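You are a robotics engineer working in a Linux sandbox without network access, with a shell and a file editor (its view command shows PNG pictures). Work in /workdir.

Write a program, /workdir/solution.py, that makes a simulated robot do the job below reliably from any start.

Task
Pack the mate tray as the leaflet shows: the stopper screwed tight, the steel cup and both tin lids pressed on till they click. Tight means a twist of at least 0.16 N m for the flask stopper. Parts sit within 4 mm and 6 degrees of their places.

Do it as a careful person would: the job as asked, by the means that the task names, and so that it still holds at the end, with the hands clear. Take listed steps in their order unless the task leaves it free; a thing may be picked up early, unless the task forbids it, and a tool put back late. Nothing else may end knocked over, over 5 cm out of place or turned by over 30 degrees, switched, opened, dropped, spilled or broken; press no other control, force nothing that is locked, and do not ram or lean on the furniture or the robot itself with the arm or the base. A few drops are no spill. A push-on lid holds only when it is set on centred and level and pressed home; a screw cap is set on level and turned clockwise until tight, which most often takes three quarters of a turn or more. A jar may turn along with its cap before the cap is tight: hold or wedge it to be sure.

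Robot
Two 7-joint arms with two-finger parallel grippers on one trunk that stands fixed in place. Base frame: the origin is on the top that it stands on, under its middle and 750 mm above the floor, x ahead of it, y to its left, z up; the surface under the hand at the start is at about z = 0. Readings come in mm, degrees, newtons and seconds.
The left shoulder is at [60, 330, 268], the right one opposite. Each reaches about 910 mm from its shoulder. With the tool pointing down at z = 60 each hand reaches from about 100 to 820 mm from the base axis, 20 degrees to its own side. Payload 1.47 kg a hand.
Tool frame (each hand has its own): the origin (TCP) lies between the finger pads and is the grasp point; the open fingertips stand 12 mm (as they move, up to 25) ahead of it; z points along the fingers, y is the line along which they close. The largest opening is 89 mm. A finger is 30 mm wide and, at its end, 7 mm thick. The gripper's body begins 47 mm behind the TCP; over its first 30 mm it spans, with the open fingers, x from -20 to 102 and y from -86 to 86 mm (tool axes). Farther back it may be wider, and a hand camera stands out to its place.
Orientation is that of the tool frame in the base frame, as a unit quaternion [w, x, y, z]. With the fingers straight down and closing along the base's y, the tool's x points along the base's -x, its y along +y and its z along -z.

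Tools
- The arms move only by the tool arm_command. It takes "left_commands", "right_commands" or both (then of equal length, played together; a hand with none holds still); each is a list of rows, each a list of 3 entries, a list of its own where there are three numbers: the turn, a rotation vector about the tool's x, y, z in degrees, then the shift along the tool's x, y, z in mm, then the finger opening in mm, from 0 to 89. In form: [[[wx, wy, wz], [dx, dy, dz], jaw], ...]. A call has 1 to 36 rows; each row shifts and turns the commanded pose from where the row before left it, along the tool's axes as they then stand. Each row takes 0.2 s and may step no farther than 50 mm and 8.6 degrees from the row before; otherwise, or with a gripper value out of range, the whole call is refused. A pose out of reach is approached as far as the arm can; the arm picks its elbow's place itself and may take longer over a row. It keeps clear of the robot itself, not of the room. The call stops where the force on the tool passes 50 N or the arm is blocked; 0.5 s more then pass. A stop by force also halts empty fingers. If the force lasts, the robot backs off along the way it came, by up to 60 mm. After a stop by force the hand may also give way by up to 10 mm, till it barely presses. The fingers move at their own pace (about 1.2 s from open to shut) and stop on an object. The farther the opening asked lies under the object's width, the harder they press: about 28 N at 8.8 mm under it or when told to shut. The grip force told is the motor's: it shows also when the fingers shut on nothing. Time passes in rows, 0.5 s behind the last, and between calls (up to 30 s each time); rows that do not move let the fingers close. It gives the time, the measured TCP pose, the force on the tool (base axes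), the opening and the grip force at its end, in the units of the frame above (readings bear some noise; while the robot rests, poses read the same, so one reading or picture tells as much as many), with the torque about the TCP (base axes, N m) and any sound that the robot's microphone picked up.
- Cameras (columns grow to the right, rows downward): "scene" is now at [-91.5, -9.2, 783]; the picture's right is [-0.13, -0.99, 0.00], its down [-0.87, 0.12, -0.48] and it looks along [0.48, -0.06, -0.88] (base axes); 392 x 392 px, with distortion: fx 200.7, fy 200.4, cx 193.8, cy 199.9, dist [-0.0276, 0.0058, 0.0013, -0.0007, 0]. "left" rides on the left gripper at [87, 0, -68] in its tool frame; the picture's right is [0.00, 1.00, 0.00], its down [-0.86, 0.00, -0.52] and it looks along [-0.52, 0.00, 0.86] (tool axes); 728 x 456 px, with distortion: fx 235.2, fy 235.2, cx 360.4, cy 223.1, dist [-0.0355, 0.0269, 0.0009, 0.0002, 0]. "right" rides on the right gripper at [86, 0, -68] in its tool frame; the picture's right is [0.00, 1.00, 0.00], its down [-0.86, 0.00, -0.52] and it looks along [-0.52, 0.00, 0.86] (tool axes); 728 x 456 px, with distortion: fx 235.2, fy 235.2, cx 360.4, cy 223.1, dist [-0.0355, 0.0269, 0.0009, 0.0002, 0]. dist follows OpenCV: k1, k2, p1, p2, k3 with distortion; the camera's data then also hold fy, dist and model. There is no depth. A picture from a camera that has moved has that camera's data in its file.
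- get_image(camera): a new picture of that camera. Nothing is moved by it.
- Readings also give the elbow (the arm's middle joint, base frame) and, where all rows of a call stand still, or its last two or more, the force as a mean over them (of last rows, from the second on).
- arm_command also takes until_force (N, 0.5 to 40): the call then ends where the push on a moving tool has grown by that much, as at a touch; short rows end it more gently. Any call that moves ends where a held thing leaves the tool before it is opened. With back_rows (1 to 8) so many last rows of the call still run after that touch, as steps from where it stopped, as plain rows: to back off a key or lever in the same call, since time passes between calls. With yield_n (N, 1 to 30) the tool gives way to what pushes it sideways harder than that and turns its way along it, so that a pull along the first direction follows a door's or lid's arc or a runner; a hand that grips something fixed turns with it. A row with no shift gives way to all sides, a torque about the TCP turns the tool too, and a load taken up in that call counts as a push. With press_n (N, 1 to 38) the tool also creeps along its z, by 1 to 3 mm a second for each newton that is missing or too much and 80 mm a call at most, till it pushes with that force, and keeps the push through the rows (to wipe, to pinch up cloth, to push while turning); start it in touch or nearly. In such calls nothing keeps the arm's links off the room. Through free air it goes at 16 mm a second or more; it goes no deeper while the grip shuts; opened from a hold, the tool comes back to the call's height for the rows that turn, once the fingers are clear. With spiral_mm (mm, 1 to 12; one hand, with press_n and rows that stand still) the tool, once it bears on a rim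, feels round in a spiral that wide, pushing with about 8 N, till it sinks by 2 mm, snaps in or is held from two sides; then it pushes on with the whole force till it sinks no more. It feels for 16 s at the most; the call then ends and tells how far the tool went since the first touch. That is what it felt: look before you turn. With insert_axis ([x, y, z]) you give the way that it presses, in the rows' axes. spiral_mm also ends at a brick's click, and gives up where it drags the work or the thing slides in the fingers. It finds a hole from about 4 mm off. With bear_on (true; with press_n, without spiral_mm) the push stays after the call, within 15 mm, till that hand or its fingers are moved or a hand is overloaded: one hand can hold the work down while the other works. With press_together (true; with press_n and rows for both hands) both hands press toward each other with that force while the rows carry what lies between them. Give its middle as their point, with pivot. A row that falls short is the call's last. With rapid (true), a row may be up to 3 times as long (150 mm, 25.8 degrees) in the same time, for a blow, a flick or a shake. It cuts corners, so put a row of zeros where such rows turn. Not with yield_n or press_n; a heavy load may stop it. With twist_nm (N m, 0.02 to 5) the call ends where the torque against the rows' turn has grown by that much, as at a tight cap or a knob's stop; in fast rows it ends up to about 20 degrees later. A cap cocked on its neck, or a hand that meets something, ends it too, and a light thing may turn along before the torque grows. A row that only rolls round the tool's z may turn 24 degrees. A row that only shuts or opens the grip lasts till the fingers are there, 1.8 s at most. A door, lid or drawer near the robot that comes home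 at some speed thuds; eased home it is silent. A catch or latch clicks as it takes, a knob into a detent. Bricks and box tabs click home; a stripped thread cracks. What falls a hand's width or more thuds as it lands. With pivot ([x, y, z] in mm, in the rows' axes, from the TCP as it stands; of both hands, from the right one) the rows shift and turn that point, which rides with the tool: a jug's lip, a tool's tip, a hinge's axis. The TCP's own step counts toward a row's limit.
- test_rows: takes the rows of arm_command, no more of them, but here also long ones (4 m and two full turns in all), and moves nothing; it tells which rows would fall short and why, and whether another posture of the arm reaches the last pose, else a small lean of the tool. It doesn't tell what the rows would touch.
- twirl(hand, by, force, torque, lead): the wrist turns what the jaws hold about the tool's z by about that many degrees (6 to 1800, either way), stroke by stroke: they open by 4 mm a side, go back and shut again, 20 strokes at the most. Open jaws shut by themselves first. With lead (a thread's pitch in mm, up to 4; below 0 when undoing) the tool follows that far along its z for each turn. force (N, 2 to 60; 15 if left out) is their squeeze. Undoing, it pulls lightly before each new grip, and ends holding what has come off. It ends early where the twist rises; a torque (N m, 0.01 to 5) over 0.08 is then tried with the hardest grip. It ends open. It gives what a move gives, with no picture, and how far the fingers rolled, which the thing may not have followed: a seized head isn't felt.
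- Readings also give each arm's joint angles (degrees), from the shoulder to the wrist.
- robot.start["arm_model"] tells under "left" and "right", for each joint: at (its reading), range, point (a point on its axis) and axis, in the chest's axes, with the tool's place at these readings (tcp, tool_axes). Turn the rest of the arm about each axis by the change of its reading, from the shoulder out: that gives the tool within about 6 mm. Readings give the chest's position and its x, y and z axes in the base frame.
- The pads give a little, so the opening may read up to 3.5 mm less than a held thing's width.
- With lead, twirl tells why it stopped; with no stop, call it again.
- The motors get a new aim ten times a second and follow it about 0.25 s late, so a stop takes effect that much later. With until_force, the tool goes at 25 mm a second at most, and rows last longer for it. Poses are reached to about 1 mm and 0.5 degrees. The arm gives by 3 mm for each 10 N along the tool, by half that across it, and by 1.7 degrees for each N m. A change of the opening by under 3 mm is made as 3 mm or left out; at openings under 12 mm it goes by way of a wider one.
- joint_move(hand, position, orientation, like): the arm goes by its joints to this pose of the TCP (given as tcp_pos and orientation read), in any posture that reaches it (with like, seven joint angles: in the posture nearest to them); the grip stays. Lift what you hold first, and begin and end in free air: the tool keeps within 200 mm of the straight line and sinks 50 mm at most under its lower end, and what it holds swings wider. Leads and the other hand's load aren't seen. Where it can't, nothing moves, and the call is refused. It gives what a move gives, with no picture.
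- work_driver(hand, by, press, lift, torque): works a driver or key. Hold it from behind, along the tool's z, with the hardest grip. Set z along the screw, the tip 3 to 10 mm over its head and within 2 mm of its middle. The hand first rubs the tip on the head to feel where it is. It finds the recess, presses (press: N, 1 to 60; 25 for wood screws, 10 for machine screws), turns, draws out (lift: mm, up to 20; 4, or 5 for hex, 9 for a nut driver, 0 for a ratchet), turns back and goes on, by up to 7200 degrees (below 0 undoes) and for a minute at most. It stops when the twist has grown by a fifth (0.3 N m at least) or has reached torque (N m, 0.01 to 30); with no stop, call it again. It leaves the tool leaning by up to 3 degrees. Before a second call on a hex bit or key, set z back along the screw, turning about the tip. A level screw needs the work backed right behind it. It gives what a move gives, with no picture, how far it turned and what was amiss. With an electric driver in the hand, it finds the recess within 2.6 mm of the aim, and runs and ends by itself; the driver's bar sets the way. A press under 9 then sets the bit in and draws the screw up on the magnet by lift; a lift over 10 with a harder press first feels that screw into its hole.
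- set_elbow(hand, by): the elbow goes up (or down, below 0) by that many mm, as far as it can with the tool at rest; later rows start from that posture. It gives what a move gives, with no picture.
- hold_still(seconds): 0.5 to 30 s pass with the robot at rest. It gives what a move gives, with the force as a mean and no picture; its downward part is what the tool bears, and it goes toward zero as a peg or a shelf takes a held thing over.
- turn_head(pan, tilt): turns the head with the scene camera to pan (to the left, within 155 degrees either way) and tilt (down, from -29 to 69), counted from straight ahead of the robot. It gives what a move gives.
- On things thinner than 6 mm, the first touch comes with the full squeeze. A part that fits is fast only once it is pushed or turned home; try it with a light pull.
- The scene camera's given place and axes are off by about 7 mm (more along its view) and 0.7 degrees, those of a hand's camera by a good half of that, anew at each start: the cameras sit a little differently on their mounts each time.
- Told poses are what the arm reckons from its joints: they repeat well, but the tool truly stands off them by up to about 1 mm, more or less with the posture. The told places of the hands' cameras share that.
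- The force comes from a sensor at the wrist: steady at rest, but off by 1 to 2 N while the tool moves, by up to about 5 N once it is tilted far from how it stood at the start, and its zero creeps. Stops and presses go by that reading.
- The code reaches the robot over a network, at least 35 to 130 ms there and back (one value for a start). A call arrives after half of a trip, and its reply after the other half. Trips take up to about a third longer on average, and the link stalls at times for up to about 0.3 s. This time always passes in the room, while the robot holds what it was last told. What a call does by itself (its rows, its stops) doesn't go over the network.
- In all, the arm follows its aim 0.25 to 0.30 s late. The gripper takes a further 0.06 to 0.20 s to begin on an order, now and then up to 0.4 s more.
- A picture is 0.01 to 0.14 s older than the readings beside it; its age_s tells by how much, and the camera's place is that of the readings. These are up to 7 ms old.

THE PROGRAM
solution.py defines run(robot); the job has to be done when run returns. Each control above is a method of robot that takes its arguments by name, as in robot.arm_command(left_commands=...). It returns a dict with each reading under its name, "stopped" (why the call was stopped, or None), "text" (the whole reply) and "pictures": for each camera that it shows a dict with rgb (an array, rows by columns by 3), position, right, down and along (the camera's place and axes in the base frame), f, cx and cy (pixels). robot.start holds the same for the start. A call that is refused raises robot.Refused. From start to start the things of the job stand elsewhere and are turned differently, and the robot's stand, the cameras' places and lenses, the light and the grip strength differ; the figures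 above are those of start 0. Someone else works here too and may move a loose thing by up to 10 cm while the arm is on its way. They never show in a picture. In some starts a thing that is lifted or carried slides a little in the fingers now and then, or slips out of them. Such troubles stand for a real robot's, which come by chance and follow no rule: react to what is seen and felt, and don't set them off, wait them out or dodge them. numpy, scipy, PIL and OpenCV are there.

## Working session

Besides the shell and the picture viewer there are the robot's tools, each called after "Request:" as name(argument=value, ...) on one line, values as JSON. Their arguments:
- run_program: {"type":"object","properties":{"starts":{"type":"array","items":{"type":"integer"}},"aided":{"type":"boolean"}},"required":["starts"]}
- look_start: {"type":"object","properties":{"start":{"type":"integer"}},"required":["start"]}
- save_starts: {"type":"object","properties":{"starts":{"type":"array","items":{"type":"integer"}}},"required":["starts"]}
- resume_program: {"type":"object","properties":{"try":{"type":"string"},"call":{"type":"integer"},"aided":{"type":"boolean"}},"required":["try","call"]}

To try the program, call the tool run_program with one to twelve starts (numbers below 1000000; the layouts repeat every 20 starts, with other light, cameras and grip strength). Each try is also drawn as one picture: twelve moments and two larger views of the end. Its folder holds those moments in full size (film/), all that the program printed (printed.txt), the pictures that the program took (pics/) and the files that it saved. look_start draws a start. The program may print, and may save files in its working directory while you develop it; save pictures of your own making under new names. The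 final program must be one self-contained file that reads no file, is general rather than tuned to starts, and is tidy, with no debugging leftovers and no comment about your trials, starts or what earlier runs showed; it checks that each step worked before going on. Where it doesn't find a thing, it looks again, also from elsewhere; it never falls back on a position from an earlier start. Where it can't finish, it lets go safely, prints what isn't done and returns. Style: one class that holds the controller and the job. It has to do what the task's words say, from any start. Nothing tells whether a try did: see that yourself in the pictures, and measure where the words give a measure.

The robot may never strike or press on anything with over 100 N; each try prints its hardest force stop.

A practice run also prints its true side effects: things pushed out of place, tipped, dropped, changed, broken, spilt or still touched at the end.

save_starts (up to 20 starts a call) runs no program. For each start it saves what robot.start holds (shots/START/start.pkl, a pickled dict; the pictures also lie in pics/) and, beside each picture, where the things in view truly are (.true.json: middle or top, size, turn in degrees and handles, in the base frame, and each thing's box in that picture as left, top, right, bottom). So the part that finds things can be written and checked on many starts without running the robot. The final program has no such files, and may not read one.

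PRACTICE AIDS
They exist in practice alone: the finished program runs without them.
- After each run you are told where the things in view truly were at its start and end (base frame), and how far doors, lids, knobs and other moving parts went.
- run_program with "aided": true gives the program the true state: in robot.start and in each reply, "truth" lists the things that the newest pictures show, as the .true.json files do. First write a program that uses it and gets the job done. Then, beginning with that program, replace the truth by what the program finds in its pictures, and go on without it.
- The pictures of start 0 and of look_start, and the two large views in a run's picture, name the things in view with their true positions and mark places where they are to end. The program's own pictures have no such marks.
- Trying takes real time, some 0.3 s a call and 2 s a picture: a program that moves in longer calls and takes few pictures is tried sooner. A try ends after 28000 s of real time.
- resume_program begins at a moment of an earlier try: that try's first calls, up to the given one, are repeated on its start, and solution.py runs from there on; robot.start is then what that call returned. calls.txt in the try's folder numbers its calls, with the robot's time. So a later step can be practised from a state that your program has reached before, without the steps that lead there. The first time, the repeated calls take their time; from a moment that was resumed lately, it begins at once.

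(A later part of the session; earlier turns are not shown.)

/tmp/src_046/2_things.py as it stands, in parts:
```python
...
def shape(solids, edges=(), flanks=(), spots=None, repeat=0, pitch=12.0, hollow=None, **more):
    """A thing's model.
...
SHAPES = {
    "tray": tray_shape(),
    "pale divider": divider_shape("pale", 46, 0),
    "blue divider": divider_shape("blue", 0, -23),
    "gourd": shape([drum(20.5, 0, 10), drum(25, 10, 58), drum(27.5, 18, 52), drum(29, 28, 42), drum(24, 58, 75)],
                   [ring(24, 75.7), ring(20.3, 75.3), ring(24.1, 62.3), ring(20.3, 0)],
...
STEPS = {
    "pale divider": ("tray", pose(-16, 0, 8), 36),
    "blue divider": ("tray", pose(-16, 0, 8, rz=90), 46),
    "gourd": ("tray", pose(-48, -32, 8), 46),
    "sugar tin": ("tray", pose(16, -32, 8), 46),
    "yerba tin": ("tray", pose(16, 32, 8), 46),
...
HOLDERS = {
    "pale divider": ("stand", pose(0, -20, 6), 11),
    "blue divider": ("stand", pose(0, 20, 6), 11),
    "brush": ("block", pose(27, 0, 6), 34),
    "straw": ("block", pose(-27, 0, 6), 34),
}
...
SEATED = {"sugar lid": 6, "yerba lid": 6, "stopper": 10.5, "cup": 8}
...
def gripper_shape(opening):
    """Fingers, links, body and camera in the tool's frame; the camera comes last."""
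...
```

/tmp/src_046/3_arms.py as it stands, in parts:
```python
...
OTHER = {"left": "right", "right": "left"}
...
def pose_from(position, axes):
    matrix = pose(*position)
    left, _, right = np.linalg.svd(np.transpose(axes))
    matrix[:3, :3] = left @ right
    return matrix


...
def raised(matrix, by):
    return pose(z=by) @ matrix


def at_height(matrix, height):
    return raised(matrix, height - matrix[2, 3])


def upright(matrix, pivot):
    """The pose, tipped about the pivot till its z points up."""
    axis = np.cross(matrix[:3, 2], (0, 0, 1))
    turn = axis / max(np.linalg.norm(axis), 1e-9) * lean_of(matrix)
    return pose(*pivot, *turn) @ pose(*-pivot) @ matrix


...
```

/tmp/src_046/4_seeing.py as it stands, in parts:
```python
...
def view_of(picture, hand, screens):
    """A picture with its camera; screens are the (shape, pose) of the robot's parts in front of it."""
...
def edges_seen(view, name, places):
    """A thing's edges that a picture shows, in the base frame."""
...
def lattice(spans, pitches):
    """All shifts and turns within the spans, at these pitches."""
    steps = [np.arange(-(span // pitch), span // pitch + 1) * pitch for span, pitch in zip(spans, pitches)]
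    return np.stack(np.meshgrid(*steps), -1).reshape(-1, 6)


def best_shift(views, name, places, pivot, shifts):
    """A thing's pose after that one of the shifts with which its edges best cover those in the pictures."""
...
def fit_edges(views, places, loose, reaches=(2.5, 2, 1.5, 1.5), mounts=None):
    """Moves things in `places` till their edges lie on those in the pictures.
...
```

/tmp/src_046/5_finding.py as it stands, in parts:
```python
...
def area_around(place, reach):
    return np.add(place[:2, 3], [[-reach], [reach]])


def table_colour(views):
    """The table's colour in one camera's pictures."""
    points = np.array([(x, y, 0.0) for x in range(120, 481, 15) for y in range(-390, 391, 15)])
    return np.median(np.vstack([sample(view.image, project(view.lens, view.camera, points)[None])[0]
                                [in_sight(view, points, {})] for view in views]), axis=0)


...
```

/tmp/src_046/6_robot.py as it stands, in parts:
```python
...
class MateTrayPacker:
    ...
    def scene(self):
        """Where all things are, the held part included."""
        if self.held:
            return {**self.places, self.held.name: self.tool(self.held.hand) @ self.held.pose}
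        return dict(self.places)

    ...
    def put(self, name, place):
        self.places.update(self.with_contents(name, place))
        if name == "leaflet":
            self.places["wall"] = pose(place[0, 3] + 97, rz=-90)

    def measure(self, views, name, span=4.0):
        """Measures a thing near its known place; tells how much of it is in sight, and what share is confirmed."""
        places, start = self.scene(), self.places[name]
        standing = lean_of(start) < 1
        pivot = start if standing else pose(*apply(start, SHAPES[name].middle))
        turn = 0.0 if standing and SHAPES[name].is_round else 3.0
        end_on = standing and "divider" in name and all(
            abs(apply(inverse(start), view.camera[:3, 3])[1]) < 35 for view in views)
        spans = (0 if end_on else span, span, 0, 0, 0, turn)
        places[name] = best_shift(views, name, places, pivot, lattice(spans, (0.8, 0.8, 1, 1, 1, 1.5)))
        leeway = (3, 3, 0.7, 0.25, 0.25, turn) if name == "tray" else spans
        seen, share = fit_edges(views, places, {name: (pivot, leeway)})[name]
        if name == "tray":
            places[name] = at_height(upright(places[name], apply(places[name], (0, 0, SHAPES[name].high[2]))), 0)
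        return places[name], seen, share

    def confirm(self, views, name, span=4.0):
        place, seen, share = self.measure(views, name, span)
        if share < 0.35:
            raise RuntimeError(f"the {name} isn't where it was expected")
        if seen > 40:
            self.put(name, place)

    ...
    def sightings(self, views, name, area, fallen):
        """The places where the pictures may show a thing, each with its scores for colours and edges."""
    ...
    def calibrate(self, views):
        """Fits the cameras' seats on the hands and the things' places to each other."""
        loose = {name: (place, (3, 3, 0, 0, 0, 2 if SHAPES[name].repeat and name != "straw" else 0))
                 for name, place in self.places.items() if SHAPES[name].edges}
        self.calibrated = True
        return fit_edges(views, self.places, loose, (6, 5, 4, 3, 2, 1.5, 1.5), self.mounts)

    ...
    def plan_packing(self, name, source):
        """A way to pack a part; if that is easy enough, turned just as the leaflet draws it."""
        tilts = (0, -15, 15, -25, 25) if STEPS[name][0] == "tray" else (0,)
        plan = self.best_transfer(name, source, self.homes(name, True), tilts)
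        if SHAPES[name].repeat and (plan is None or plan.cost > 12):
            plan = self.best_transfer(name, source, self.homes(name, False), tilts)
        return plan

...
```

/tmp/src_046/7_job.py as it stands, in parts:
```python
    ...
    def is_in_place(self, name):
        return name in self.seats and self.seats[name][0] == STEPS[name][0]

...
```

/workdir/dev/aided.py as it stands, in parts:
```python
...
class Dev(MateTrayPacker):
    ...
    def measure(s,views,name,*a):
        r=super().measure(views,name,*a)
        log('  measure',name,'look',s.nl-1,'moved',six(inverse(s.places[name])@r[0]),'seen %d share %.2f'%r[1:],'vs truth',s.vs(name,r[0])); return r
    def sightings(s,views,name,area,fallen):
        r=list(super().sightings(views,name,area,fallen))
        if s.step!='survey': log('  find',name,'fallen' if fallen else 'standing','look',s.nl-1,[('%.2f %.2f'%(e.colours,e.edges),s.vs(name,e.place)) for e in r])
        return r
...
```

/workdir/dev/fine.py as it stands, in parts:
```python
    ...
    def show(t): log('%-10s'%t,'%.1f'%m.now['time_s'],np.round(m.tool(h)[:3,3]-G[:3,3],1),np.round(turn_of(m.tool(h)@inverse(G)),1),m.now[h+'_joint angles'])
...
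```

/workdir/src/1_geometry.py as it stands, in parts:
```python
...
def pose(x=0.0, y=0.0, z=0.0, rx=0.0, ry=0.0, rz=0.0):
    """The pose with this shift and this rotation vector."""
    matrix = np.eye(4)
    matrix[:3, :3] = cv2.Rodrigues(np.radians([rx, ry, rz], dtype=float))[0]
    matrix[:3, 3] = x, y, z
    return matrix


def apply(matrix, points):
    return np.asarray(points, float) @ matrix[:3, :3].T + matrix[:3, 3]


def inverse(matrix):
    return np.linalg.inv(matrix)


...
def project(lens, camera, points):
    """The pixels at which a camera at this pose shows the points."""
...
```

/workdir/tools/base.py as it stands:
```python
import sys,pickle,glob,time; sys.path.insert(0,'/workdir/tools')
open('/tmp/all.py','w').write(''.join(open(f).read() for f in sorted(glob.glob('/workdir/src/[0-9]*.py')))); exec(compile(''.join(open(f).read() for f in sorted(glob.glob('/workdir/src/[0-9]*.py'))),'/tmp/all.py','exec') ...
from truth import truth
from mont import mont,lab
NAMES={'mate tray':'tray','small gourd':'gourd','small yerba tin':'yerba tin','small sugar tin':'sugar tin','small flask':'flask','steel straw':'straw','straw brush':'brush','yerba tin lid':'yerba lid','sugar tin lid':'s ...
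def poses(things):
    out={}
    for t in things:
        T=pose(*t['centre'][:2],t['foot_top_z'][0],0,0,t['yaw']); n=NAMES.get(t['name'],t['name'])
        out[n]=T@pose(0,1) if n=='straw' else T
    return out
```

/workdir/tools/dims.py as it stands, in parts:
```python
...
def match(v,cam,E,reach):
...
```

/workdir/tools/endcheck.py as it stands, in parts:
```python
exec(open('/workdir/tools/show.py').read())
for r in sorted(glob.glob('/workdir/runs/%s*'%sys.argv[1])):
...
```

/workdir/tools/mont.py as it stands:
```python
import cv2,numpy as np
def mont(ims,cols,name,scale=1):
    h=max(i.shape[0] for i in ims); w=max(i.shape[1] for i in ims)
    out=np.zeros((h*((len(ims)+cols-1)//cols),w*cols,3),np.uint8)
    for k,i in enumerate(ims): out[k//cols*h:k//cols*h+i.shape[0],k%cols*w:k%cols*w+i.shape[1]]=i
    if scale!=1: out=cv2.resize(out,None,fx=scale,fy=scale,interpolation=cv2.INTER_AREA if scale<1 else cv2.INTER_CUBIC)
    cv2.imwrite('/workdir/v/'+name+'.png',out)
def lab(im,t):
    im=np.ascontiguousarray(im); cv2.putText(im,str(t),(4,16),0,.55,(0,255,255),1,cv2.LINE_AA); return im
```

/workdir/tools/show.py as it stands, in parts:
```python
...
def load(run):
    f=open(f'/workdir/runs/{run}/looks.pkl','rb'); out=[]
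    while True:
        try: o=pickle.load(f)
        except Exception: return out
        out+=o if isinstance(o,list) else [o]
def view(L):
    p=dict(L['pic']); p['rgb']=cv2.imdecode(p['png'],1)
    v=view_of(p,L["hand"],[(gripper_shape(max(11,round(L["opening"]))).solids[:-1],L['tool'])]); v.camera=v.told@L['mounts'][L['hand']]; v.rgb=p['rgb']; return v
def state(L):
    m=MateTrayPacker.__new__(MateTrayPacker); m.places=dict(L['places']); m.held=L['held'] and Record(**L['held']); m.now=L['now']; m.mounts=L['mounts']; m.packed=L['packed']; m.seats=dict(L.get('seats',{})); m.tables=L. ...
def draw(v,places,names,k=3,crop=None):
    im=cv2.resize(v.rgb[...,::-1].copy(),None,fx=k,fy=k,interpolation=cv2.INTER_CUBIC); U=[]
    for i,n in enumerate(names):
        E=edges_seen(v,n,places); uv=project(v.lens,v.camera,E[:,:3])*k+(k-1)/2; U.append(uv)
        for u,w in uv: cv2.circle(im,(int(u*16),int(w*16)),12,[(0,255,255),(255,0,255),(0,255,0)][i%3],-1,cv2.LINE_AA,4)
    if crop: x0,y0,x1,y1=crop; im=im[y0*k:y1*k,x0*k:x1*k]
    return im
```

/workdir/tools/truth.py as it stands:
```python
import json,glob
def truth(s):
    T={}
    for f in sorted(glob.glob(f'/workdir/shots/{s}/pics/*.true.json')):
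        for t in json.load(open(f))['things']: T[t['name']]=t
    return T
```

```bash
cd /workdir && for r in 111 113 114 115 116 119; do echo "$r: $(wc -l < runs/046_start$r/calls.txt)"; done; python - <<'E'
import cv2,numpy as np
ims=[]
for r in (111,112,113,114,115,116,118,119,120):
    im=cv2.imread('/workdir/runs/046_start%d/film/'%r+sorted(__import__('os').listdir('/workdir/runs/046_start%d/film'%r))[-1])
    h,w=im.shape[:2]; im=cv2.resize(im[int(h*.12):int(h*.72),int(w*.12):int(w*.88)],(456,360),interpolation=cv2.INTER_CUBIC); cv2.putText(im,str(r),(5,20),0,.6,(0,0,255),2); ims.append(im)
cv2.imwrite('/workdir/v/c.png',np.vstack([np.hstack(ims[i:i+3]) for i in (0,3,6)]))
E
```

```text
111: 640
113: 510
114: 653
115: 534
116: 553
119: 788
```

View /workdir/v/c.png

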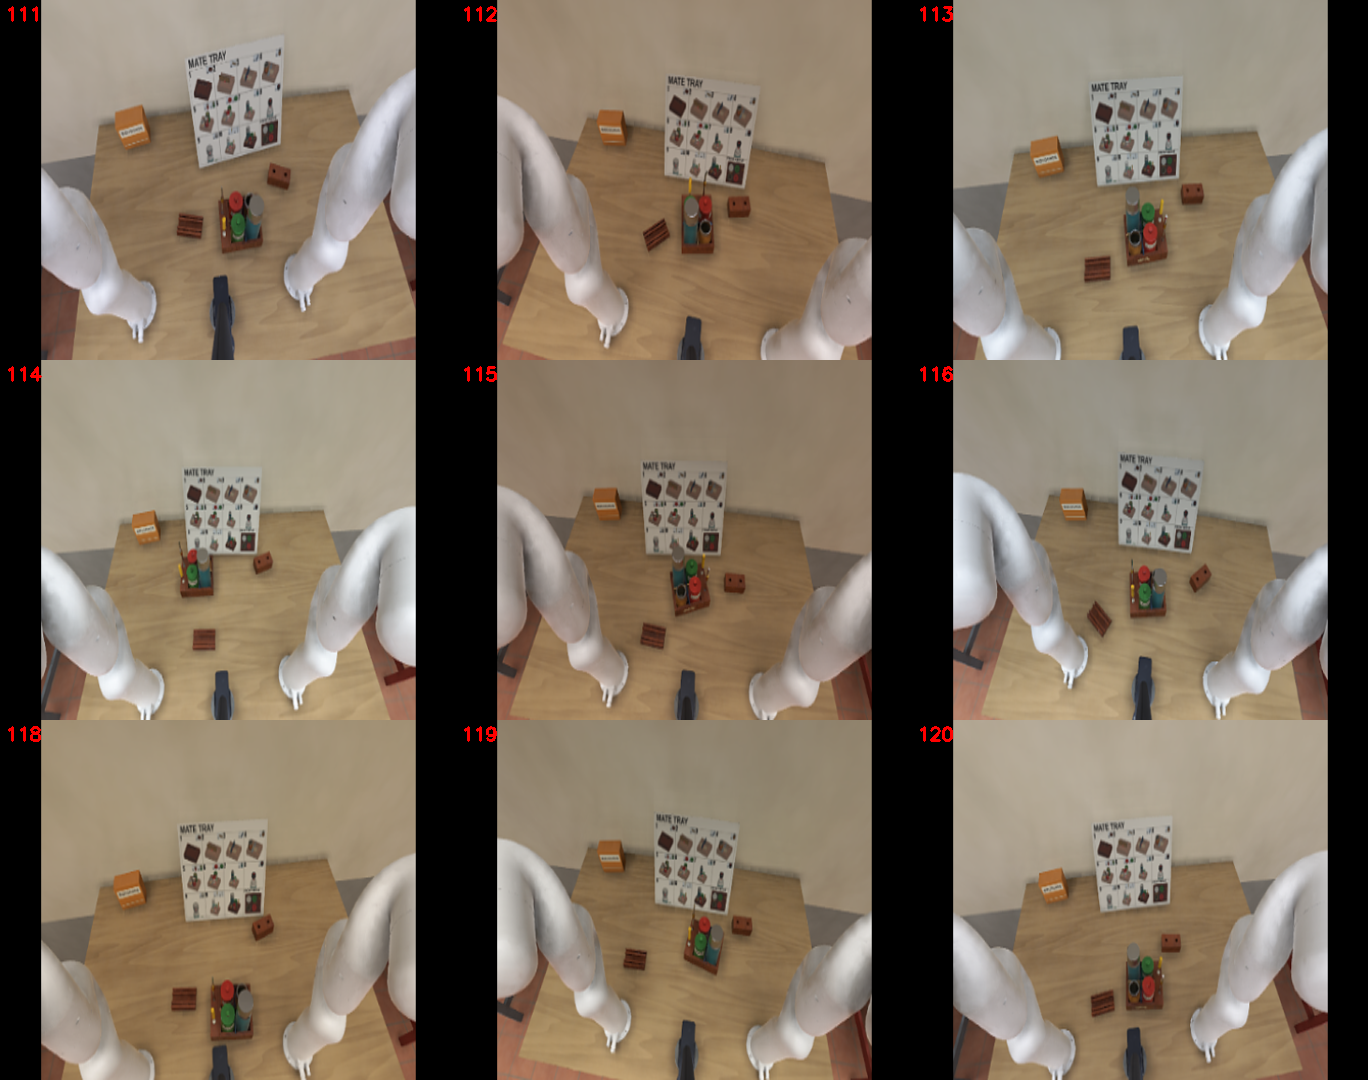

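```bash
cd /workdir && cat tools/show.py; python - <<'E'
import re,glob,collections
S=collections.defaultdict(list)
for f in sorted(glob.glob('/workdir/runs/04[5]_*/log.txt')+glob.glob('/workdir/runs/039_*/log.txt')):
    L=open(f,errors='ignore').read().split('\n')
    step=None; ph='pick'; rec=False
    for l in L:
        if l.startswith('=='): step=' '.join(l.split()[1:-1]); ph='pick'; rec=False
        if l.startswith('  PLAN'): ph='pick'; rec=False
        if l.startswith('  held'): ph='host'; rec=False
        if l.startswith('TROUBLE'): rec=True
        if 'short by' in l and ' True ' in l: ph='after'
        m=re.match(r'  measure (.*) look (\d+).*seen (\d+) share ([\d.]+) vs truth (.*)',l)
        if m and not rec: S[m[1],ph].append((float(m[4]),int(m[3]),f.split('start')[1].split('/')[0]+'/'+m[2]))
for k,v in sorted(S.items()): print(k,len(v),' '.join('%.2f:%d:%s'%x for x in sorted(v)[:5]))
E
```

```text
exec(open('/workdir/tools/base.py').read())
def load(run):
    f=open(f'/workdir/runs/{run}/looks.pkl','rb'); out=[]
    while True:
        try: o=pickle.load(f)
        except Exception: return out
        out+=o if isinstance(o,list) else [o]
def view(L):
    p=dict(L['pic']); p['rgb']=cv2.imdecode(p['png'],1)
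    v=view_of(p,L["hand"],[(gripper_shape(max(11,round(L["opening"]))).solids[:-1],L['tool'])]); v.camera=v.told@L['mounts'][L['hand']]; v.rgb=p['rgb']; return v
def state(L):
    m=MateTrayPacker.__new__(MateTrayPacker); m.places=dict(L['places']); m.held=L['held'] and Record(**L['held']); m.now=L['now']; m.mounts=L['mounts']; m.packed=L['packed']; m.seats=dict(L.get('seats',{})); m.tables=L.get('tables'); m.calibrated=True; m.failures=[]; m.efforts={}; st=pickle.load(open('/workdir/shots/0/start.pkl','rb')); m.arms={h:arm_of(st,h) for h in OTHER}; return m
def draw(v,places,names,k=3,crop=None):
    im=cv2.resize(v.rgb[...,::-1].copy(),None,fx=k,fy=k,interpolation=cv2.INTER_CUBIC); U=[]
    for i,n in enumerate(names):
        E=edges_seen(v,n,places); uv=project(v.lens,v.camera,E[:,:3])*k+(k-1)/2; U.append(uv)
        for u,w in uv: cv2.circle(im,(int(u*16),int(w*16)),12,[(0,255,255),(255,0,255),(0,255,0)][i%3],-1,cv2.LINE_AA,4)
    if crop: x0,y0,x1,y1=crop; im=im[y0*k:y1*k,x0*k:x1*k]
    return im
('blue divider', 'after') 24 0.70:111:107/87 0.74:99:108/31 0.77:99:95/40 0.77:111:105/38 0.78:100:96/74
('blue divider', 'pick') 116 0.59:495:108/25 0.61:134:108/28 0.63:112:105/35 0.64:145:105/34 0.65:110:107/83
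('brush', 'after') 21 0.60:88:107/166 0.82:88:100/84 0.83:88:105/98 0.86:88:108/84 0.87:83:103/89
('brush', 'pick') 63 0.58:60:103/84 0.61:88:104/85 0.61:88:98/106 0.64:88:95/111 0.64:88:98/105
('cup', 'after') 21 0.40:78:93/85 0.46:78:96/127 0.50:78:101/95 0.51:78:94/83 0.53:78:98/104
('cup', 'pick') 71 0.05:78:107/147 0.60:78:88/98 0.60:78:98/100 0.62:78:107/152 0.62:78:110/105
('flask', 'after') 21 0.62:167:93/74 0.66:163:101/82 0.74:163:103/71 0.81:163:108/67 0.84:163:107/140
('flask', 'host') 89 0.61:130:103/81 0.61:130:103/82 0.63:134:93/84 0.64:134:103/80 0.71:141:93/83
('flask', 'pick') 66 0.49:204:101/79 0.52:206:104/69 0.58:204:93/71 0.61:193:105/75 0.61:204:101/78
('gourd', 'after') 23 0.74:144:101/46 0.77:145:96/80 0.77:146:97/37 0.77:149:102/37 0.80:150:93/38
('gourd', 'pick') 72 0.56:162:97/32 0.59:162:97/32 0.59:169:94/34 0.60:170:92/34 0.60:171:97/33
('pale divider', 'after') 24 0.75:112:97/22 0.76:110:103/22 0.76:121:88/40 0.79:109:108/22 0.79:112:89/22
('pale divider', 'pick') 114 0.42:542:110/16 0.52:559:108/16 0.59:488:95/16 0.64:176:96/17 0.69:175:96/59
('stand', 'host') 35 0.65:202:96/55 0.66:198:96/44 0.67:193:96/49 0.68:224:96/41 0.69:200:96/46
('stopper', 'pick') 63 0.62:82:109/71 0.66:91:95/100 0.66:92:109/72 0.67:81:89/71 0.67:82:103/72
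('straw', 'after') 21 0.35:96:105/105 0.44:96:110/120 0.46:96:93/97 0.46:97:107/172 0.47:96:102/100
('straw', 'pick') 63 0.45:98:110/115 0.46:100:90/104 0.47:96:108/85 0.51:98:104/93 0.52:98:90/103
('sugar lid', 'after') 23 0.37:81:105/68 0.42:81:101/68 0.46:81:104/56 0.47:81:103/59 0.53:81:100/55
('sugar lid', 'pick') 107 0.03:110:106/56 0.32:111:94/51 0.32:111:98/61 0.32:111:98/66 0.37:111:94/56
('sugar tin', 'after') 23 0.52:211:103/47 0.52:216:108/43 0.52:217:104/43 0.53:220:98/43 0.53:231:101/52
('sugar tin', 'host') 47 0.48:233:103/57 0.51:114:103/58 0.51:135:94/59 0.52:232:104/53 0.53:108:102/54
('sugar tin', 'pick') 74 0.06:261:90/41 0.51:261:101/49 0.53:261:91/40 0.54:261:103/40 0.57:257:97/40
('tray', 'host') 440 0.65:162:103/70 0.65:186:104/70 0.68:226:95/96 0.70:204:103/94 0.71:223:100/65
('yerba lid', 'after') 22 0.54:81:101/76 0.64:81:103/65 0.64:81:104/66 0.67:82:90/72 0.68:82:98/81
('yerba lid', 'pick') 88 0.06:83:102/62 0.32:111:95/78 0.33:110:95/83 0.41:112:89/59 0.42:110:95/88
('yerba tin', 'after') 23 0.61:233:104/49 0.62:234:93/56 0.68:214:97/49 0.68:234:101/58 0.69:217:107/111
('yerba tin', 'host') 54 0.48:102:98/80 0.51:128:91/61 0.53:122:91/60 0.53:125:103/64 0.55:241:91/59
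('yerba tin', 'pick') 77 0.05:261:95/54 0.48:273:104/44 0.53:272:101/53 0.54:272:100/44 0.55:273:105/57
```

```bash
cd /workdir && cat tools/base.py | head -30; cat > tools/m.py <<'E'
exec(open('/workdir/tools/show.py').read())
ims=[]
for a in sys.argv[1:]:
    name,key=a.split(':'); st,i=key.split('/'); run=sorted(glob.glob('/workdir/runs/0[34]*_start%s/looks.pkl'%st)); run=[r for r in run if r.split('/')[-2][:3] in('039','045')][-1].split('/')[-2]
    L=load(run)[int(i)]; m=state(L); v=view(L); P,seen,share=m.measure([v],name)
    t=[t for k,t in L['truth'].items() if NAMES.get(k,k)==name][0]
    print(a,run,'seen %d share %.2f'%(seen,share),'moved',six(inverse(m.places[name])@P),'err',(apply(P,SHAPES[name].middle)-t['centre']).round(1),'tilt',t['tilt'])
    pl={**m.scene(),name:P}; uv=project(v.lens,v.camera,edges_seen(v,name,pl)[:,:3]); c=(uv.min(0)+uv.max(0))/2; h=int(np.ptp(uv,axis=0).max()/2+15)
    x,y=int(np.clip(c[0],h,728-h)),int(np.clip(c[1],h,456-h))
    ims.append(lab(cv2.resize(draw(v,pl,[name],5,(x-h,y-h,x+h,y+h)),(450,450),interpolation=cv2.INTER_AREA),a))
mont(ims,3,'c')
E
python tools/m.py "straw:105/105" "straw:110/120" "straw:110/115" "sugar lid:105/68" "sugar lid:94/51" "yerba lid:95/78"
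```

```text
import sys,pickle,glob,time; sys.path.insert(0,'/workdir/tools')
open('/tmp/all.py','w').write(''.join(open(f).read() for f in sorted(glob.glob('/workdir/src/[0-9]*.py')))); exec(compile(''.join(open(f).read() for f in sorted(glob.glob('/workdir/src/[0-9]*.py'))),'/tmp/all.py','exec'))
from truth import truth
from mont import mont,lab
NAMES={'mate tray':'tray','small gourd':'gourd','small yerba tin':'yerba tin','small sugar tin':'sugar tin','small flask':'flask','steel straw':'straw','straw brush':'brush','yerba tin lid':'yerba lid','sugar tin lid':'sugar lid','flask stopper':'stopper','steel cup':'cup','drilled block':'block','divider stand':'stand','cracker box':'carton'}
def poses(things):
    out={}
    for t in things:
        T=pose(*t['centre'][:2],t['foot_top_z'][0],0,0,t['yaw']); n=NAMES.get(t['name'],t['name'])
        out[n]=T@pose(0,1) if n=='straw' else T
    return outTraceback (most recent call last):
  File "/workdir/tools/m.py", line 7, in <module>
    print(a,run,'seen %d share %.2f'%(seen,share),'moved',six(inverse(m.places[name])@P),'err',(apply(P,SHAPES[name].middle)-t['centre']).round(1),'tilt',t['tilt'])
                                                          ^^^
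NameError: name 'six' is not defined
```

View /workdir/v/c.png

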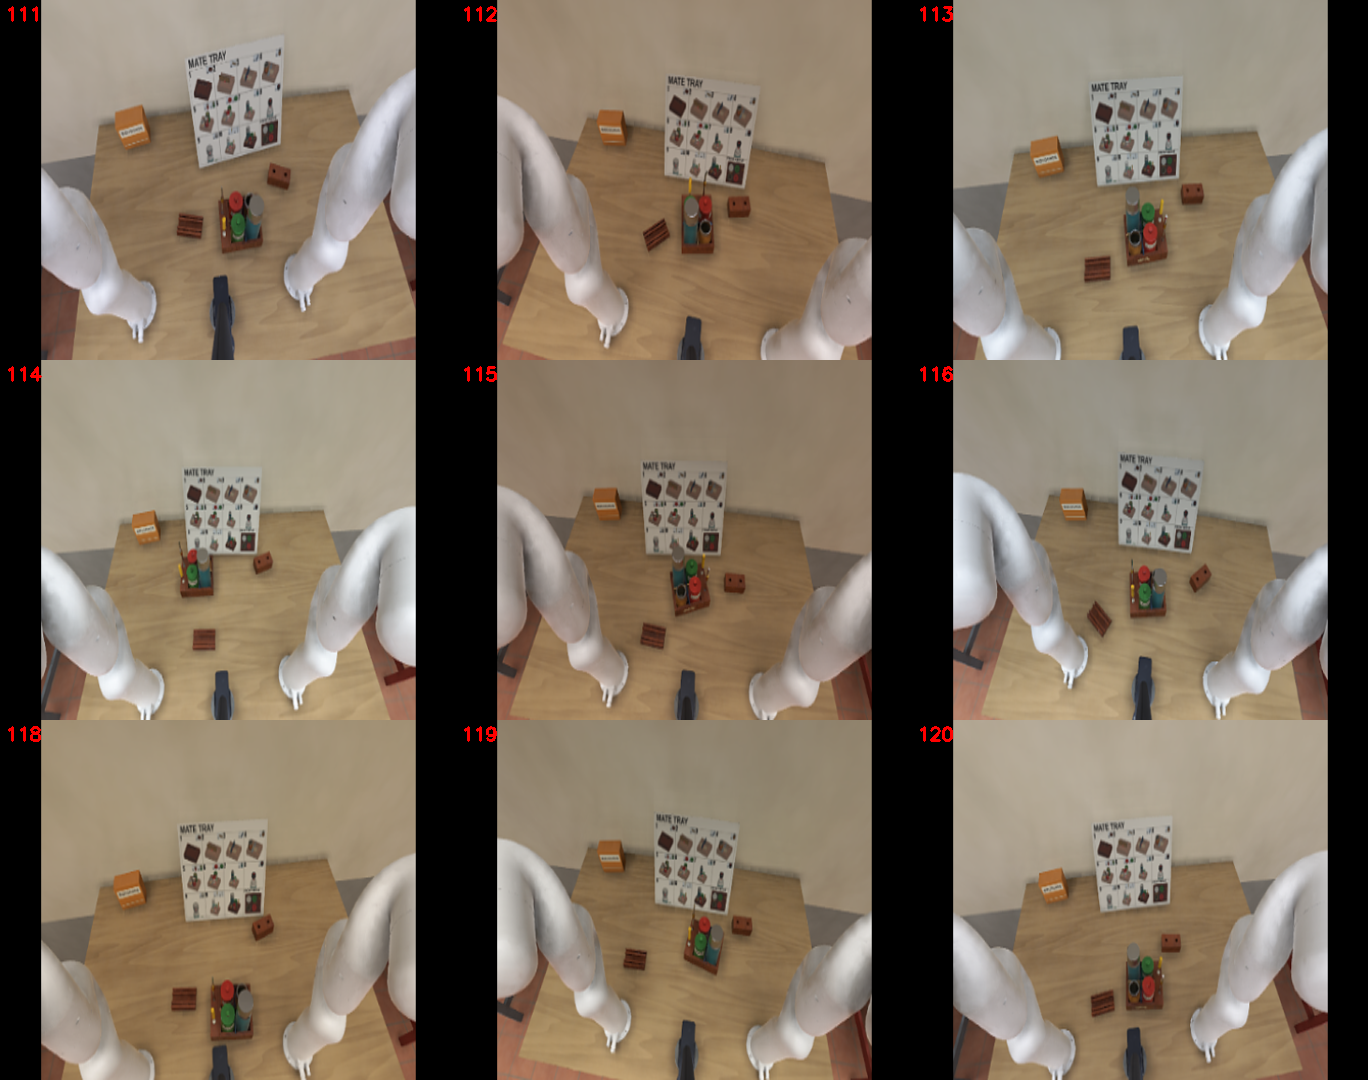

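```bash
cd /workdir && echo 'def six(T): return np.round(np.r_[T[:3,3],turn_of(T)],1).tolist()' >> tools/show.py && python tools/m.py "straw:105/105" "straw:110/120" "straw:110/115" "sugar lid:105/68" "sugar lid:94/51" "yerba lid:95/78"
```

```text
straw:105/105 045_start105 seen 96 share 0.35 moved [0.3, 0.1, -0.0, -0.0, -0.0, 0.0] err [ 0.2  0.5 -0.5] tilt 0
straw:110/120 045_start110 seen 96 share 0.44 moved [2.8, -0.5, 0.0, -0.0, -0.0, 0.0] err [-0.5 -0.2 -0.5] tilt 0
straw:110/115 045_start110 seen 98 share 0.45 moved [-1.6, 2.2, 0.0, 0.0, -0.0, 0.0] err [ 0.9  1.  -0.5] tilt 0
sugar lid:105/68 045_start105 seen 81 share 0.37 moved [0.6, 0.6, 0.0, 0.0, -0.0, 0.0] err [ 0.5 -0.4 -2. ] tilt 0
sugar lid:94/51 039_start94 seen 110 share 0.55 moved [2.6, 0.6, -0.0, 0.0, -0.0, 0.0] err [-0.6 -0.2 -1. ] tilt 0
yerba lid:95/78 039_start95 seen 110 share 0.59 moved [1.0, -0.2, -0.0, -0.0, -0.0, -0.0] err [-1.2 -0.7 -1. ] tilt 0
```

View /workdir/v/c.png

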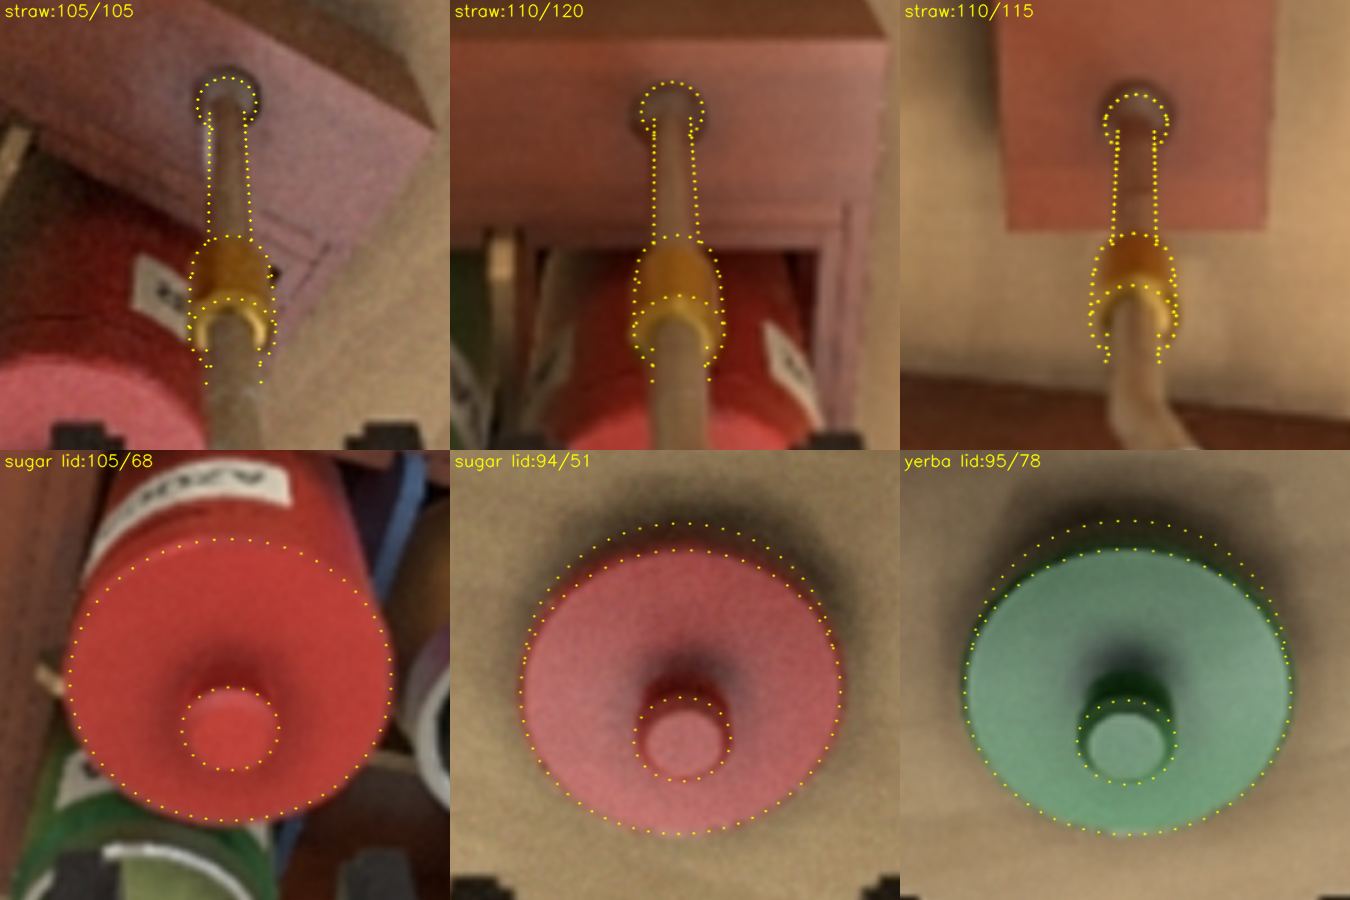

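```bash
cd /workdir && cat > tools/plain.py <<'E'
exec(open('/workdir/tools/show.py').read())
import json
ST=pickle.load(open('/workdir/shots/0/start.pkl','rb'))
def tool0(h):
    w,x,y,z=ST[h+'_orientation']; return pose_from(ST[h+'_tcp_pos'],Rotation.from_quat([x,y,z,w]).as_matrix().T)
CAM={h:inverse(tool0(h))@pose_from(ST['pictures'][h]['position'],[ST['pictures'][h][k] for k in('right','down','along')]) for h in OTHER}
def pview(run,n,opening=89):
    f=glob.glob('/workdir/runs/%s/pics/%03d_*.png'%(run,n))[0]; h='left' if 'left' in f else 'right'
    p=json.load(open(f[:-4]+'.json')); p['rgb']=cv2.imread(f)[...,::-1].copy()
    v=view_of(p,h,[]); v.tool=v.told@inverse(CAM[h]); v.screens=[(gripper_shape(opening).solids[:-1],v.tool)]; v.rgb=p['rgb']; return v
E
cat > /tmp/t117.py <<'E'
exec(open('/workdir/tools/plain.py').read())
run='046_start117'; L=load('045_start97')[-1]; m=state(L); m.held=None
m.mounts={h:pose() for h in OTHER}
for n in ('leaflet','wall','carton','block','stand','brush','straw'): pass
m.seats={n:(h,s) for n,(h,s,_) in STEPS.items() if n not in('brush','straw')}; m.seats.update({n:HOLDERS[n][:2] for n in('brush','straw')})
m.put('tray',pose(239,-189,0,rz=-25)); m.put('block',pose(401,-364,0,rz=-72)); m.put('stand',pose(383,109,0,rz=-86))
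m.packed=list(STEPS)[:9]
ns=sorted(int(f.split('/')[-1][:3]) for f in glob.glob('/workdir/runs/%s/pics/*.png'%run) if 'scene' not in f)
first=[pview(run,n) for n in ns if n>0][:8]; m.tables={h:table_colour([v for v in first if v.hand==h]) for h in OTHER}
V=[pview(run,n,64) for n in (547,552,555,558,565,568,571,574,577,581)]
cup=m.places['cup']; m.places['cup']=raised(cup,5); r=m.calibrate(V); print({k:round(x[1],2) for k,x in r.items()},{h:six(T) for h,T in m.mounts.items()})
m.places['cup']=m.places['flask']@STEPS['cup'][1]
for vs in (V[:1],V[1:4]):
    P,seen,share=m.measure(vs,'cup'); print('measure',six(P),seen,share)
if len(sys.argv)>1:
    m.seats.pop('cup')
    for vs in (V[1:4],V[1:7]):
        for f in (False,True):
            for e in m.sightings(vs,'cup',area_around(cup,120),f): print(f,six(e.place),'%.2f %.2f'%(e.colours,e.edges))
    for z in (145,150):
        m.places['cup']=at_height(cup,z); m.efforts={}; p=m.plan_packing('cup',m.places['cup']); print(z,p and p.cost)
E
python /tmp/t117.py x
```

```text
{'tray': np.float64(0.81), 'block': np.float64(0.89), 'stand': np.float64(0.58), 'pale divider': np.float64(0.78), 'blue divider': np.float64(0.56), 'gourd': np.float64(0.72), 'sugar tin': np.float64(0.67), 'yerba tin': np.float64(0.59), 'sugar lid': np.float64(0.66), 'yerba lid': np.float64(0.6), 'flask': np.float64(0.65), 'stopper': np.float64(0.0), 'cup': np.float64(0.43), 'brush': np.float64(0.69), 'straw': np.float64(0.69)} {'left': [0.7, 0.1, 2.9, -1.0, 0.1, -0.0], 'right': [1.9, -1.4, -2.4, -0.3, 0.1, 0.2]}
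measure [209.1, -141.8, 145.0, 0.0, 0.0, -25.0] 73.0 0.3013698630136986
measure [204.2, -139.7, 145.0, 0.0, 0.0, -25.0] 224.0 0.21875
False [141.3, -197.1, 0.0, -0.0, -0.0, -0.0] 0.45 0.20
False [139.6, -214.2, -0.0, -0.0, -0.0, 0.0] 0.43 0.17
False [141.4, -197.0, 0.0, -0.0, -0.0, -0.0] 0.43 0.18
False [202.7, -19.9, -0.0, 0.0, 0.0, -0.0] 0.42 0.08
True [169.1, -99.3, 154.0, 88.8, -36.1, 105.2] 0.67 0.14
True [162.0, -94.0, 156.3, 102.1, -40.1, 101.9] 0.67 0.10
True [191.4, -127.8, 162.8, -17.6, -102.1, -21.7] 0.67 0.16
True [185.7, -118.8, 156.3, -34.2, -85.2, -33.9] 0.67 0.06
True [196.6, -88.9, 169.6, 90.3, 14.7, 1.6] 0.62 0.20
True [197.5, -77.1, 160.1, 89.7, 8.0, -3.3] 0.62 0.14
True [203.7, -118.1, 161.3, -92.2, -2.9, 3.2] 0.62 0.11
True [201.4, -116.1, 160.1, -90.3, -2.5, 13.8] 0.62 0.09
True [192.6, -120.5, 160.5, 38.2, -107.2, -107.8] 0.62 0.08
True [191.0, -119.0, 158.5, 39.9, -105.0, -106.9] 0.62 0.09
True [169.1, -95.3, 159.3, -28.5, 101.0, -100.4] 0.62 0.16
True [175.4, -86.0, 158.5, -26.4, 110.1, -108.6] 0.62 0.16
True [150.8, -153.8, 152.1, 93.6, 42.9, 121.2] 0.59 0.12
True [134.8, -147.9, 130.2, -104.5, -70.5, -126.0] 0.59 0.09
True [182.8, -144.2, 165.0, -23.6, -84.7, 27.9] 0.59 0.13
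True [185.4, -140.1, 130.2, -38.4, -81.6, 11.9] 0.59 0.14
True [215.2, -152.0, 203.2, -29.8, -104.3, -42.6] 0.57 0.14
True [208.6, -160.5, 202.2, -49.9, -79.6, -49.6] 0.57 0.15
True [191.3, -129.3, 199.9, 124.8, -25.4, 86.4] 0.57 0.18
True [191.4, -134.6, 202.2, 104.0, -37.8, 103.9] 0.57 0.21
True [155.1, -164.8, 150.4, -95.8, -4.2, -106.3] 0.55 0.18
True [148.1, -167.5, 103.1, -106.1, -28.8, -102.4] 0.55 0.25
True [192.9, -150.9, 166.0, 31.3, -85.7, 28.6] 0.55 0.15
True [173.3, -152.9, 103.1, 20.5, -87.8, 11.0] 0.55 0.12
True [266.9, -135.7, 162.3, 76.1, -65.0, -66.6] 0.54 0.14
True [267.2, -140.6, 164.2, 78.3, -60.5, -72.9] 0.54 0.13
True [238.2, -142.1, 159.7, -51.5, 68.6, -71.0] 0.54 0.05
True [227.1, -138.6, 164.2, -65.0, 69.8, -57.8] 0.54 0.13
True [325.9, -173.7, 116.6, 51.9, -101.1, -60.3] 0.55 0.12
True [331.5, -164.6, 124.8, 40.6, -88.6, -67.4] 0.55 0.07
True [291.4, -158.3, 117.2, -60.6, 43.6, -109.9] 0.55 0.05
True [285.5, -166.9, 124.8, -78.5, 73.4, -97.2] 0.55 0.07
False [141.1, -197.2, 0.0, -0.0, -0.0, 0.0] 0.45 0.23
False [157.9, -206.9, -0.0, -0.0, -0.0, -0.0] 0.45 0.37
False [157.1, -74.9, -0.0, 0.0, -0.0, -0.0] 0.45 0.05
False [138.6, -52.8, -0.0, -0.0, -0.0, -0.0] 0.45 0.05
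True [163.7, -117.5, 147.8, 50.3, 47.5, 37.7] 0.68 0.15
True [155.0, -112.8, 164.2, 60.3, 68.8, 30.5] 0.68 0.09
True [191.3, -129.2, 163.6, -103.5, -39.2, 57.1] 0.68 0.13
True [187.5, -126.7, 164.2, -94.2, -27.7, 70.2] 0.68 0.12
True [101.8, 24.0, 38.3, 95.3, 40.5, 8.1] 0.68 0.05
True [101.7, 21.2, 27.2, 83.8, 33.5, 11.7] 0.68 0.10
True [112.3, 4.8, 24.5, -61.1, -25.1, 16.6] 0.68 0.14
True [122.6, -9.4, 27.2, -89.1, -30.8, 52.0] 0.68 0.09
True [195.9, -91.0, 168.8, 63.7, 68.9, -54.6] 0.66 0.13
True [184.3, -81.0, 143.7, 44.8, 82.1, -47.4] 0.66 0.15
True [204.0, -118.4, 161.4, -76.5, 64.8, 67.9] 0.66 0.08
True [197.6, -121.2, 143.7, -88.2, 56.0, 89.9] 0.66 0.06
True [202.4, -125.8, 166.9, -96.5, 18.4, 42.4] 0.66 0.10
True [205.2, -119.2, 164.1, -87.7, 28.2, 36.9] 0.66 0.09
True [192.9, -92.9, 171.8, 77.9, 49.1, -24.7] 0.66 0.14
True [195.9, -84.8, 164.1, 81.8, 39.6, -24.4] 0.66 0.13
True [150.3, -140.4, 186.4, 132.7, 3.1, 105.2] 0.65 0.06
True [177.2, -151.5, 187.2, -111.3, -16.2, -107.3] 0.65 0.18
True [186.0, -145.7, 175.8, -13.7, -75.9, 2.1] 0.65 0.13
True [193.8, -138.5, 187.2, 2.5, -90.2, -12.0] 0.65 0.14
True [242.6, -162.4, 135.7, -48.3, 112.3, -84.3] 0.64 0.15
True [253.0, -171.1, 128.4, -34.4, 105.1, -103.7] 0.64 0.17
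True [265.1, -177.7, 117.9, 70.1, -85.3, -94.6] 0.64 0.29
True [266.9, -174.7, 128.4, 59.6, -84.1, -86.3] 0.64 0.27
True [185.3, -150.2, 150.2, 24.6, -109.9, 43.3] 0.62 0.12
True [174.0, -153.1, 102.3, 15.7, -89.0, 15.5] 0.62 0.11
True [159.4, -179.3, 145.8, -92.9, -54.8, -107.4] 0.62 0.12
True [148.5, -168.2, 102.3, -106.3, -35.0, -106.2] 0.62 0.17
True [266.1, -172.5, 119.6, 43.5, -86.0, -69.8] 0.62 0.29
True [267.8, -172.4, 136.4, 29.8, -91.2, -60.4] 0.62 0.25
True [253.7, -164.8, 134.6, -87.2, 66.2, -125.5] 0.62 0.15
True [248.9, -165.6, 136.4, -77.3, 92.9, -120.0] 0.62 0.14
145 2.553293836330024
150 2.4121490744673917
```

```bash
cd /workdir && python - <<'E'
def sub(f,a,b):
    s=open(f).read(); assert s.count(a)==1,(f,a,s.count(a)); open(f,'w').write(s.replace(a,b))
sub('src/6_robot.py','''what share is confirmed."""
        places, start = self.scene(), self.places[name]
''','''what share is confirmed."""
        if name in SEATED and self.is_in_place(name):
            return self.measure_cap(views, name)
        places, start = self.scene(), self.places[name]
''')
sub('src/6_robot.py','''    def confirm(self, views, name, span=4.0):''','''    def measure_cap(self, views, name):
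        """Measures a cap on its host, where it sits higher and may be cocked till it is fastened."""
        (host, seat), play = self.seats[name], SEATED[name] / 2
        pivot, spans = raised(self.places[host] @ seat, play), (1, 1, play, 4, 4, 0)
        places = {**self.scene(), name: pivot}
        places[name] = best_shift(views, name, places, pivot, lattice(spans, (1, 1, 1, 2, 2, 1)))
        seen, share = fit_edges(views, places, {name: (pivot, spans)})[name]
        return upright(places[name], apply(places[name], SHAPES[name].middle)), seen, share

    def confirm(self, views, name, span=4.0):''')
E
python /tmp/t117.py
cat > tools/t_after.py <<'E'
exec(open('/workdir/tools/show.py').read())
import collections
R=collections.defaultdict(list)
for r in sorted(glob.glob('/workdir/runs/045_*')+glob.glob('/workdir/runs/039_*'))[int(sys.argv[1])::2]:
    Ls=load(r.split('/')[-1])
    for i,L in enumerate(Ls):
        if L['step'] not in STEPS or L['held']: continue
        m=state(L); n=L['step']
        if not m.is_in_place(n) or n=='stopper' or not(i and Ls[i-1]['held']): continue
        v=view(L)
        if n in('sugar lid','yerba lid','cup','straw','brush'):
            P,seen,share=m.measure([v],n); t=[t for k,t in L['truth'].items() if NAMES.get(k,k)==n][0]
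            R[n].append((round(share,2),r[-3:],(apply(P,SHAPES[n].middle)-t['centre']).round(1).tolist()))
        for o in STEPS:
            host,seat,_=STEPS[o]
            if o in m.packed or o==n or o=='stopper' or host!='tray' and not m.is_in_place(host): continue
            k=state(L); k.seats[o]=host,seat; k.places[o]=k.places[host]@seat
            P,seen,share=k.measure([v],o)
            if seen>50 and list(STEPS).index(o)-list(STEPS).index(n)<3: R['null '+o].append((round(share,2),))
pickle.dump(dict(R),open('/tmp/after%s.pkl'%sys.argv[1],'wb'))
E
(python tools/t_after.py 0 & python tools/t_after.py 1; wait); python - <<'E'
import pickle,numpy as np
A,B=[pickle.load(open('/tmp/after%d.pkl'%i,'rb')) for i in (0,1)]
for k in A:
    v=sorted(A[k]+B.get(k,[]))
    if k.startswith('null'): print(k,len(v),[float(x[0]) for x in v[-5:]],'median',v[len(v)//2][0])
    else: e=np.array([x[2] for x in v]); print(k,len(v),[(float(x[0]),x[1]) for x in v[:4]],'err min',e.min(0),'max',e.max(0))
E
```

```text
{'tray': np.float64(0.81), 'block': np.float64(0.89), 'stand': np.float64(0.58), 'pale divider': np.float64(0.78), 'blue divider': np.float64(0.56), 'gourd': np.float64(0.72), 'sugar tin': np.float64(0.67), 'yerba tin': np.float64(0.59), 'sugar lid': np.float64(0.66), 'yerba lid': np.float64(0.6), 'flask': np.float64(0.65), 'stopper': np.float64(0.0), 'cup': np.float64(0.43), 'brush': np.float64(0.69), 'straw': np.float64(0.69)} {'left': [0.7, 0.1, 2.9, -1.0, 0.1, -0.0], 'right': [1.9, -1.4, -2.4, -0.3, 0.1, 0.2]}
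measure [204.7, -139.2, 151.7, 0.0, -0.0, -24.9] 78.0 0.8717948717948718
measure [205.9, -139.6, 150.1, 0.0, 0.0, -25.0] 228.0 0.7324561403508771
null blue divider 24 [0.22, 0.24, 0.28, 0.29, 0.3] median 0.18
null gourd 31 [0.21, 0.21, 0.23, 0.24, 0.24] median 0.15
null sugar tin 47 [0.24, 0.25, 0.29, 0.31, 0.32] median 0.18
null yerba tin 46 [0.17, 0.17, 0.18, 0.2, 0.2] median 0.11
null sugar lid 40 [0.42, 0.42, 0.44, 0.45, 0.51] median 0.37
null yerba lid 28 [0.46, 0.46, 0.47, 0.47, 0.47] median 0.4
sugar lid 23 [(0.55, 't97'), (0.57, 't89'), (0.62, '103'), (0.65, 't90')] err min [-2.8 -2.3 -3.1] max [0.8 2.4 3.5]
null flask 42 [0.29, 0.29, 0.29, 0.3, 0.31] median 0.13
yerba lid 22 [(0.63, '103'), (0.65, 't91'), (0.65, 't98'), (0.67, '104')] err min [-3.3 -2.6 -2.8] max [1.  2.5 4. ]
null cup 21 [0.32, 0.32, 0.34, 0.36, 0.36] median 0.29
cup 21 [(0.77, '105'), (0.77, 't91'), (0.78, '108'), (0.79, '104')] err min [-3.  -2.7 -1.9] max [0.7 1.6 2.6]
null brush 16 [0.24, 0.24, 0.25, 0.36, 0.45] median 0.16
null straw 33 [0.29, 0.31, 0.31, 0.32, 0.32] median 0.23
brush 21 [(0.6, '107'), (0.82, '100'), (0.83, '105'), (0.86, '108')] err min [-1.9 -1.2  0. ] max [1.2 2.2 0. ]
straw 21 [(0.35, '105'), (0.44, '110'), (0.46, '107'), (0.46, 't93')] err min [-2.9 -2.5 -0.5] max [ 1.2  2.1 -0.5]
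```

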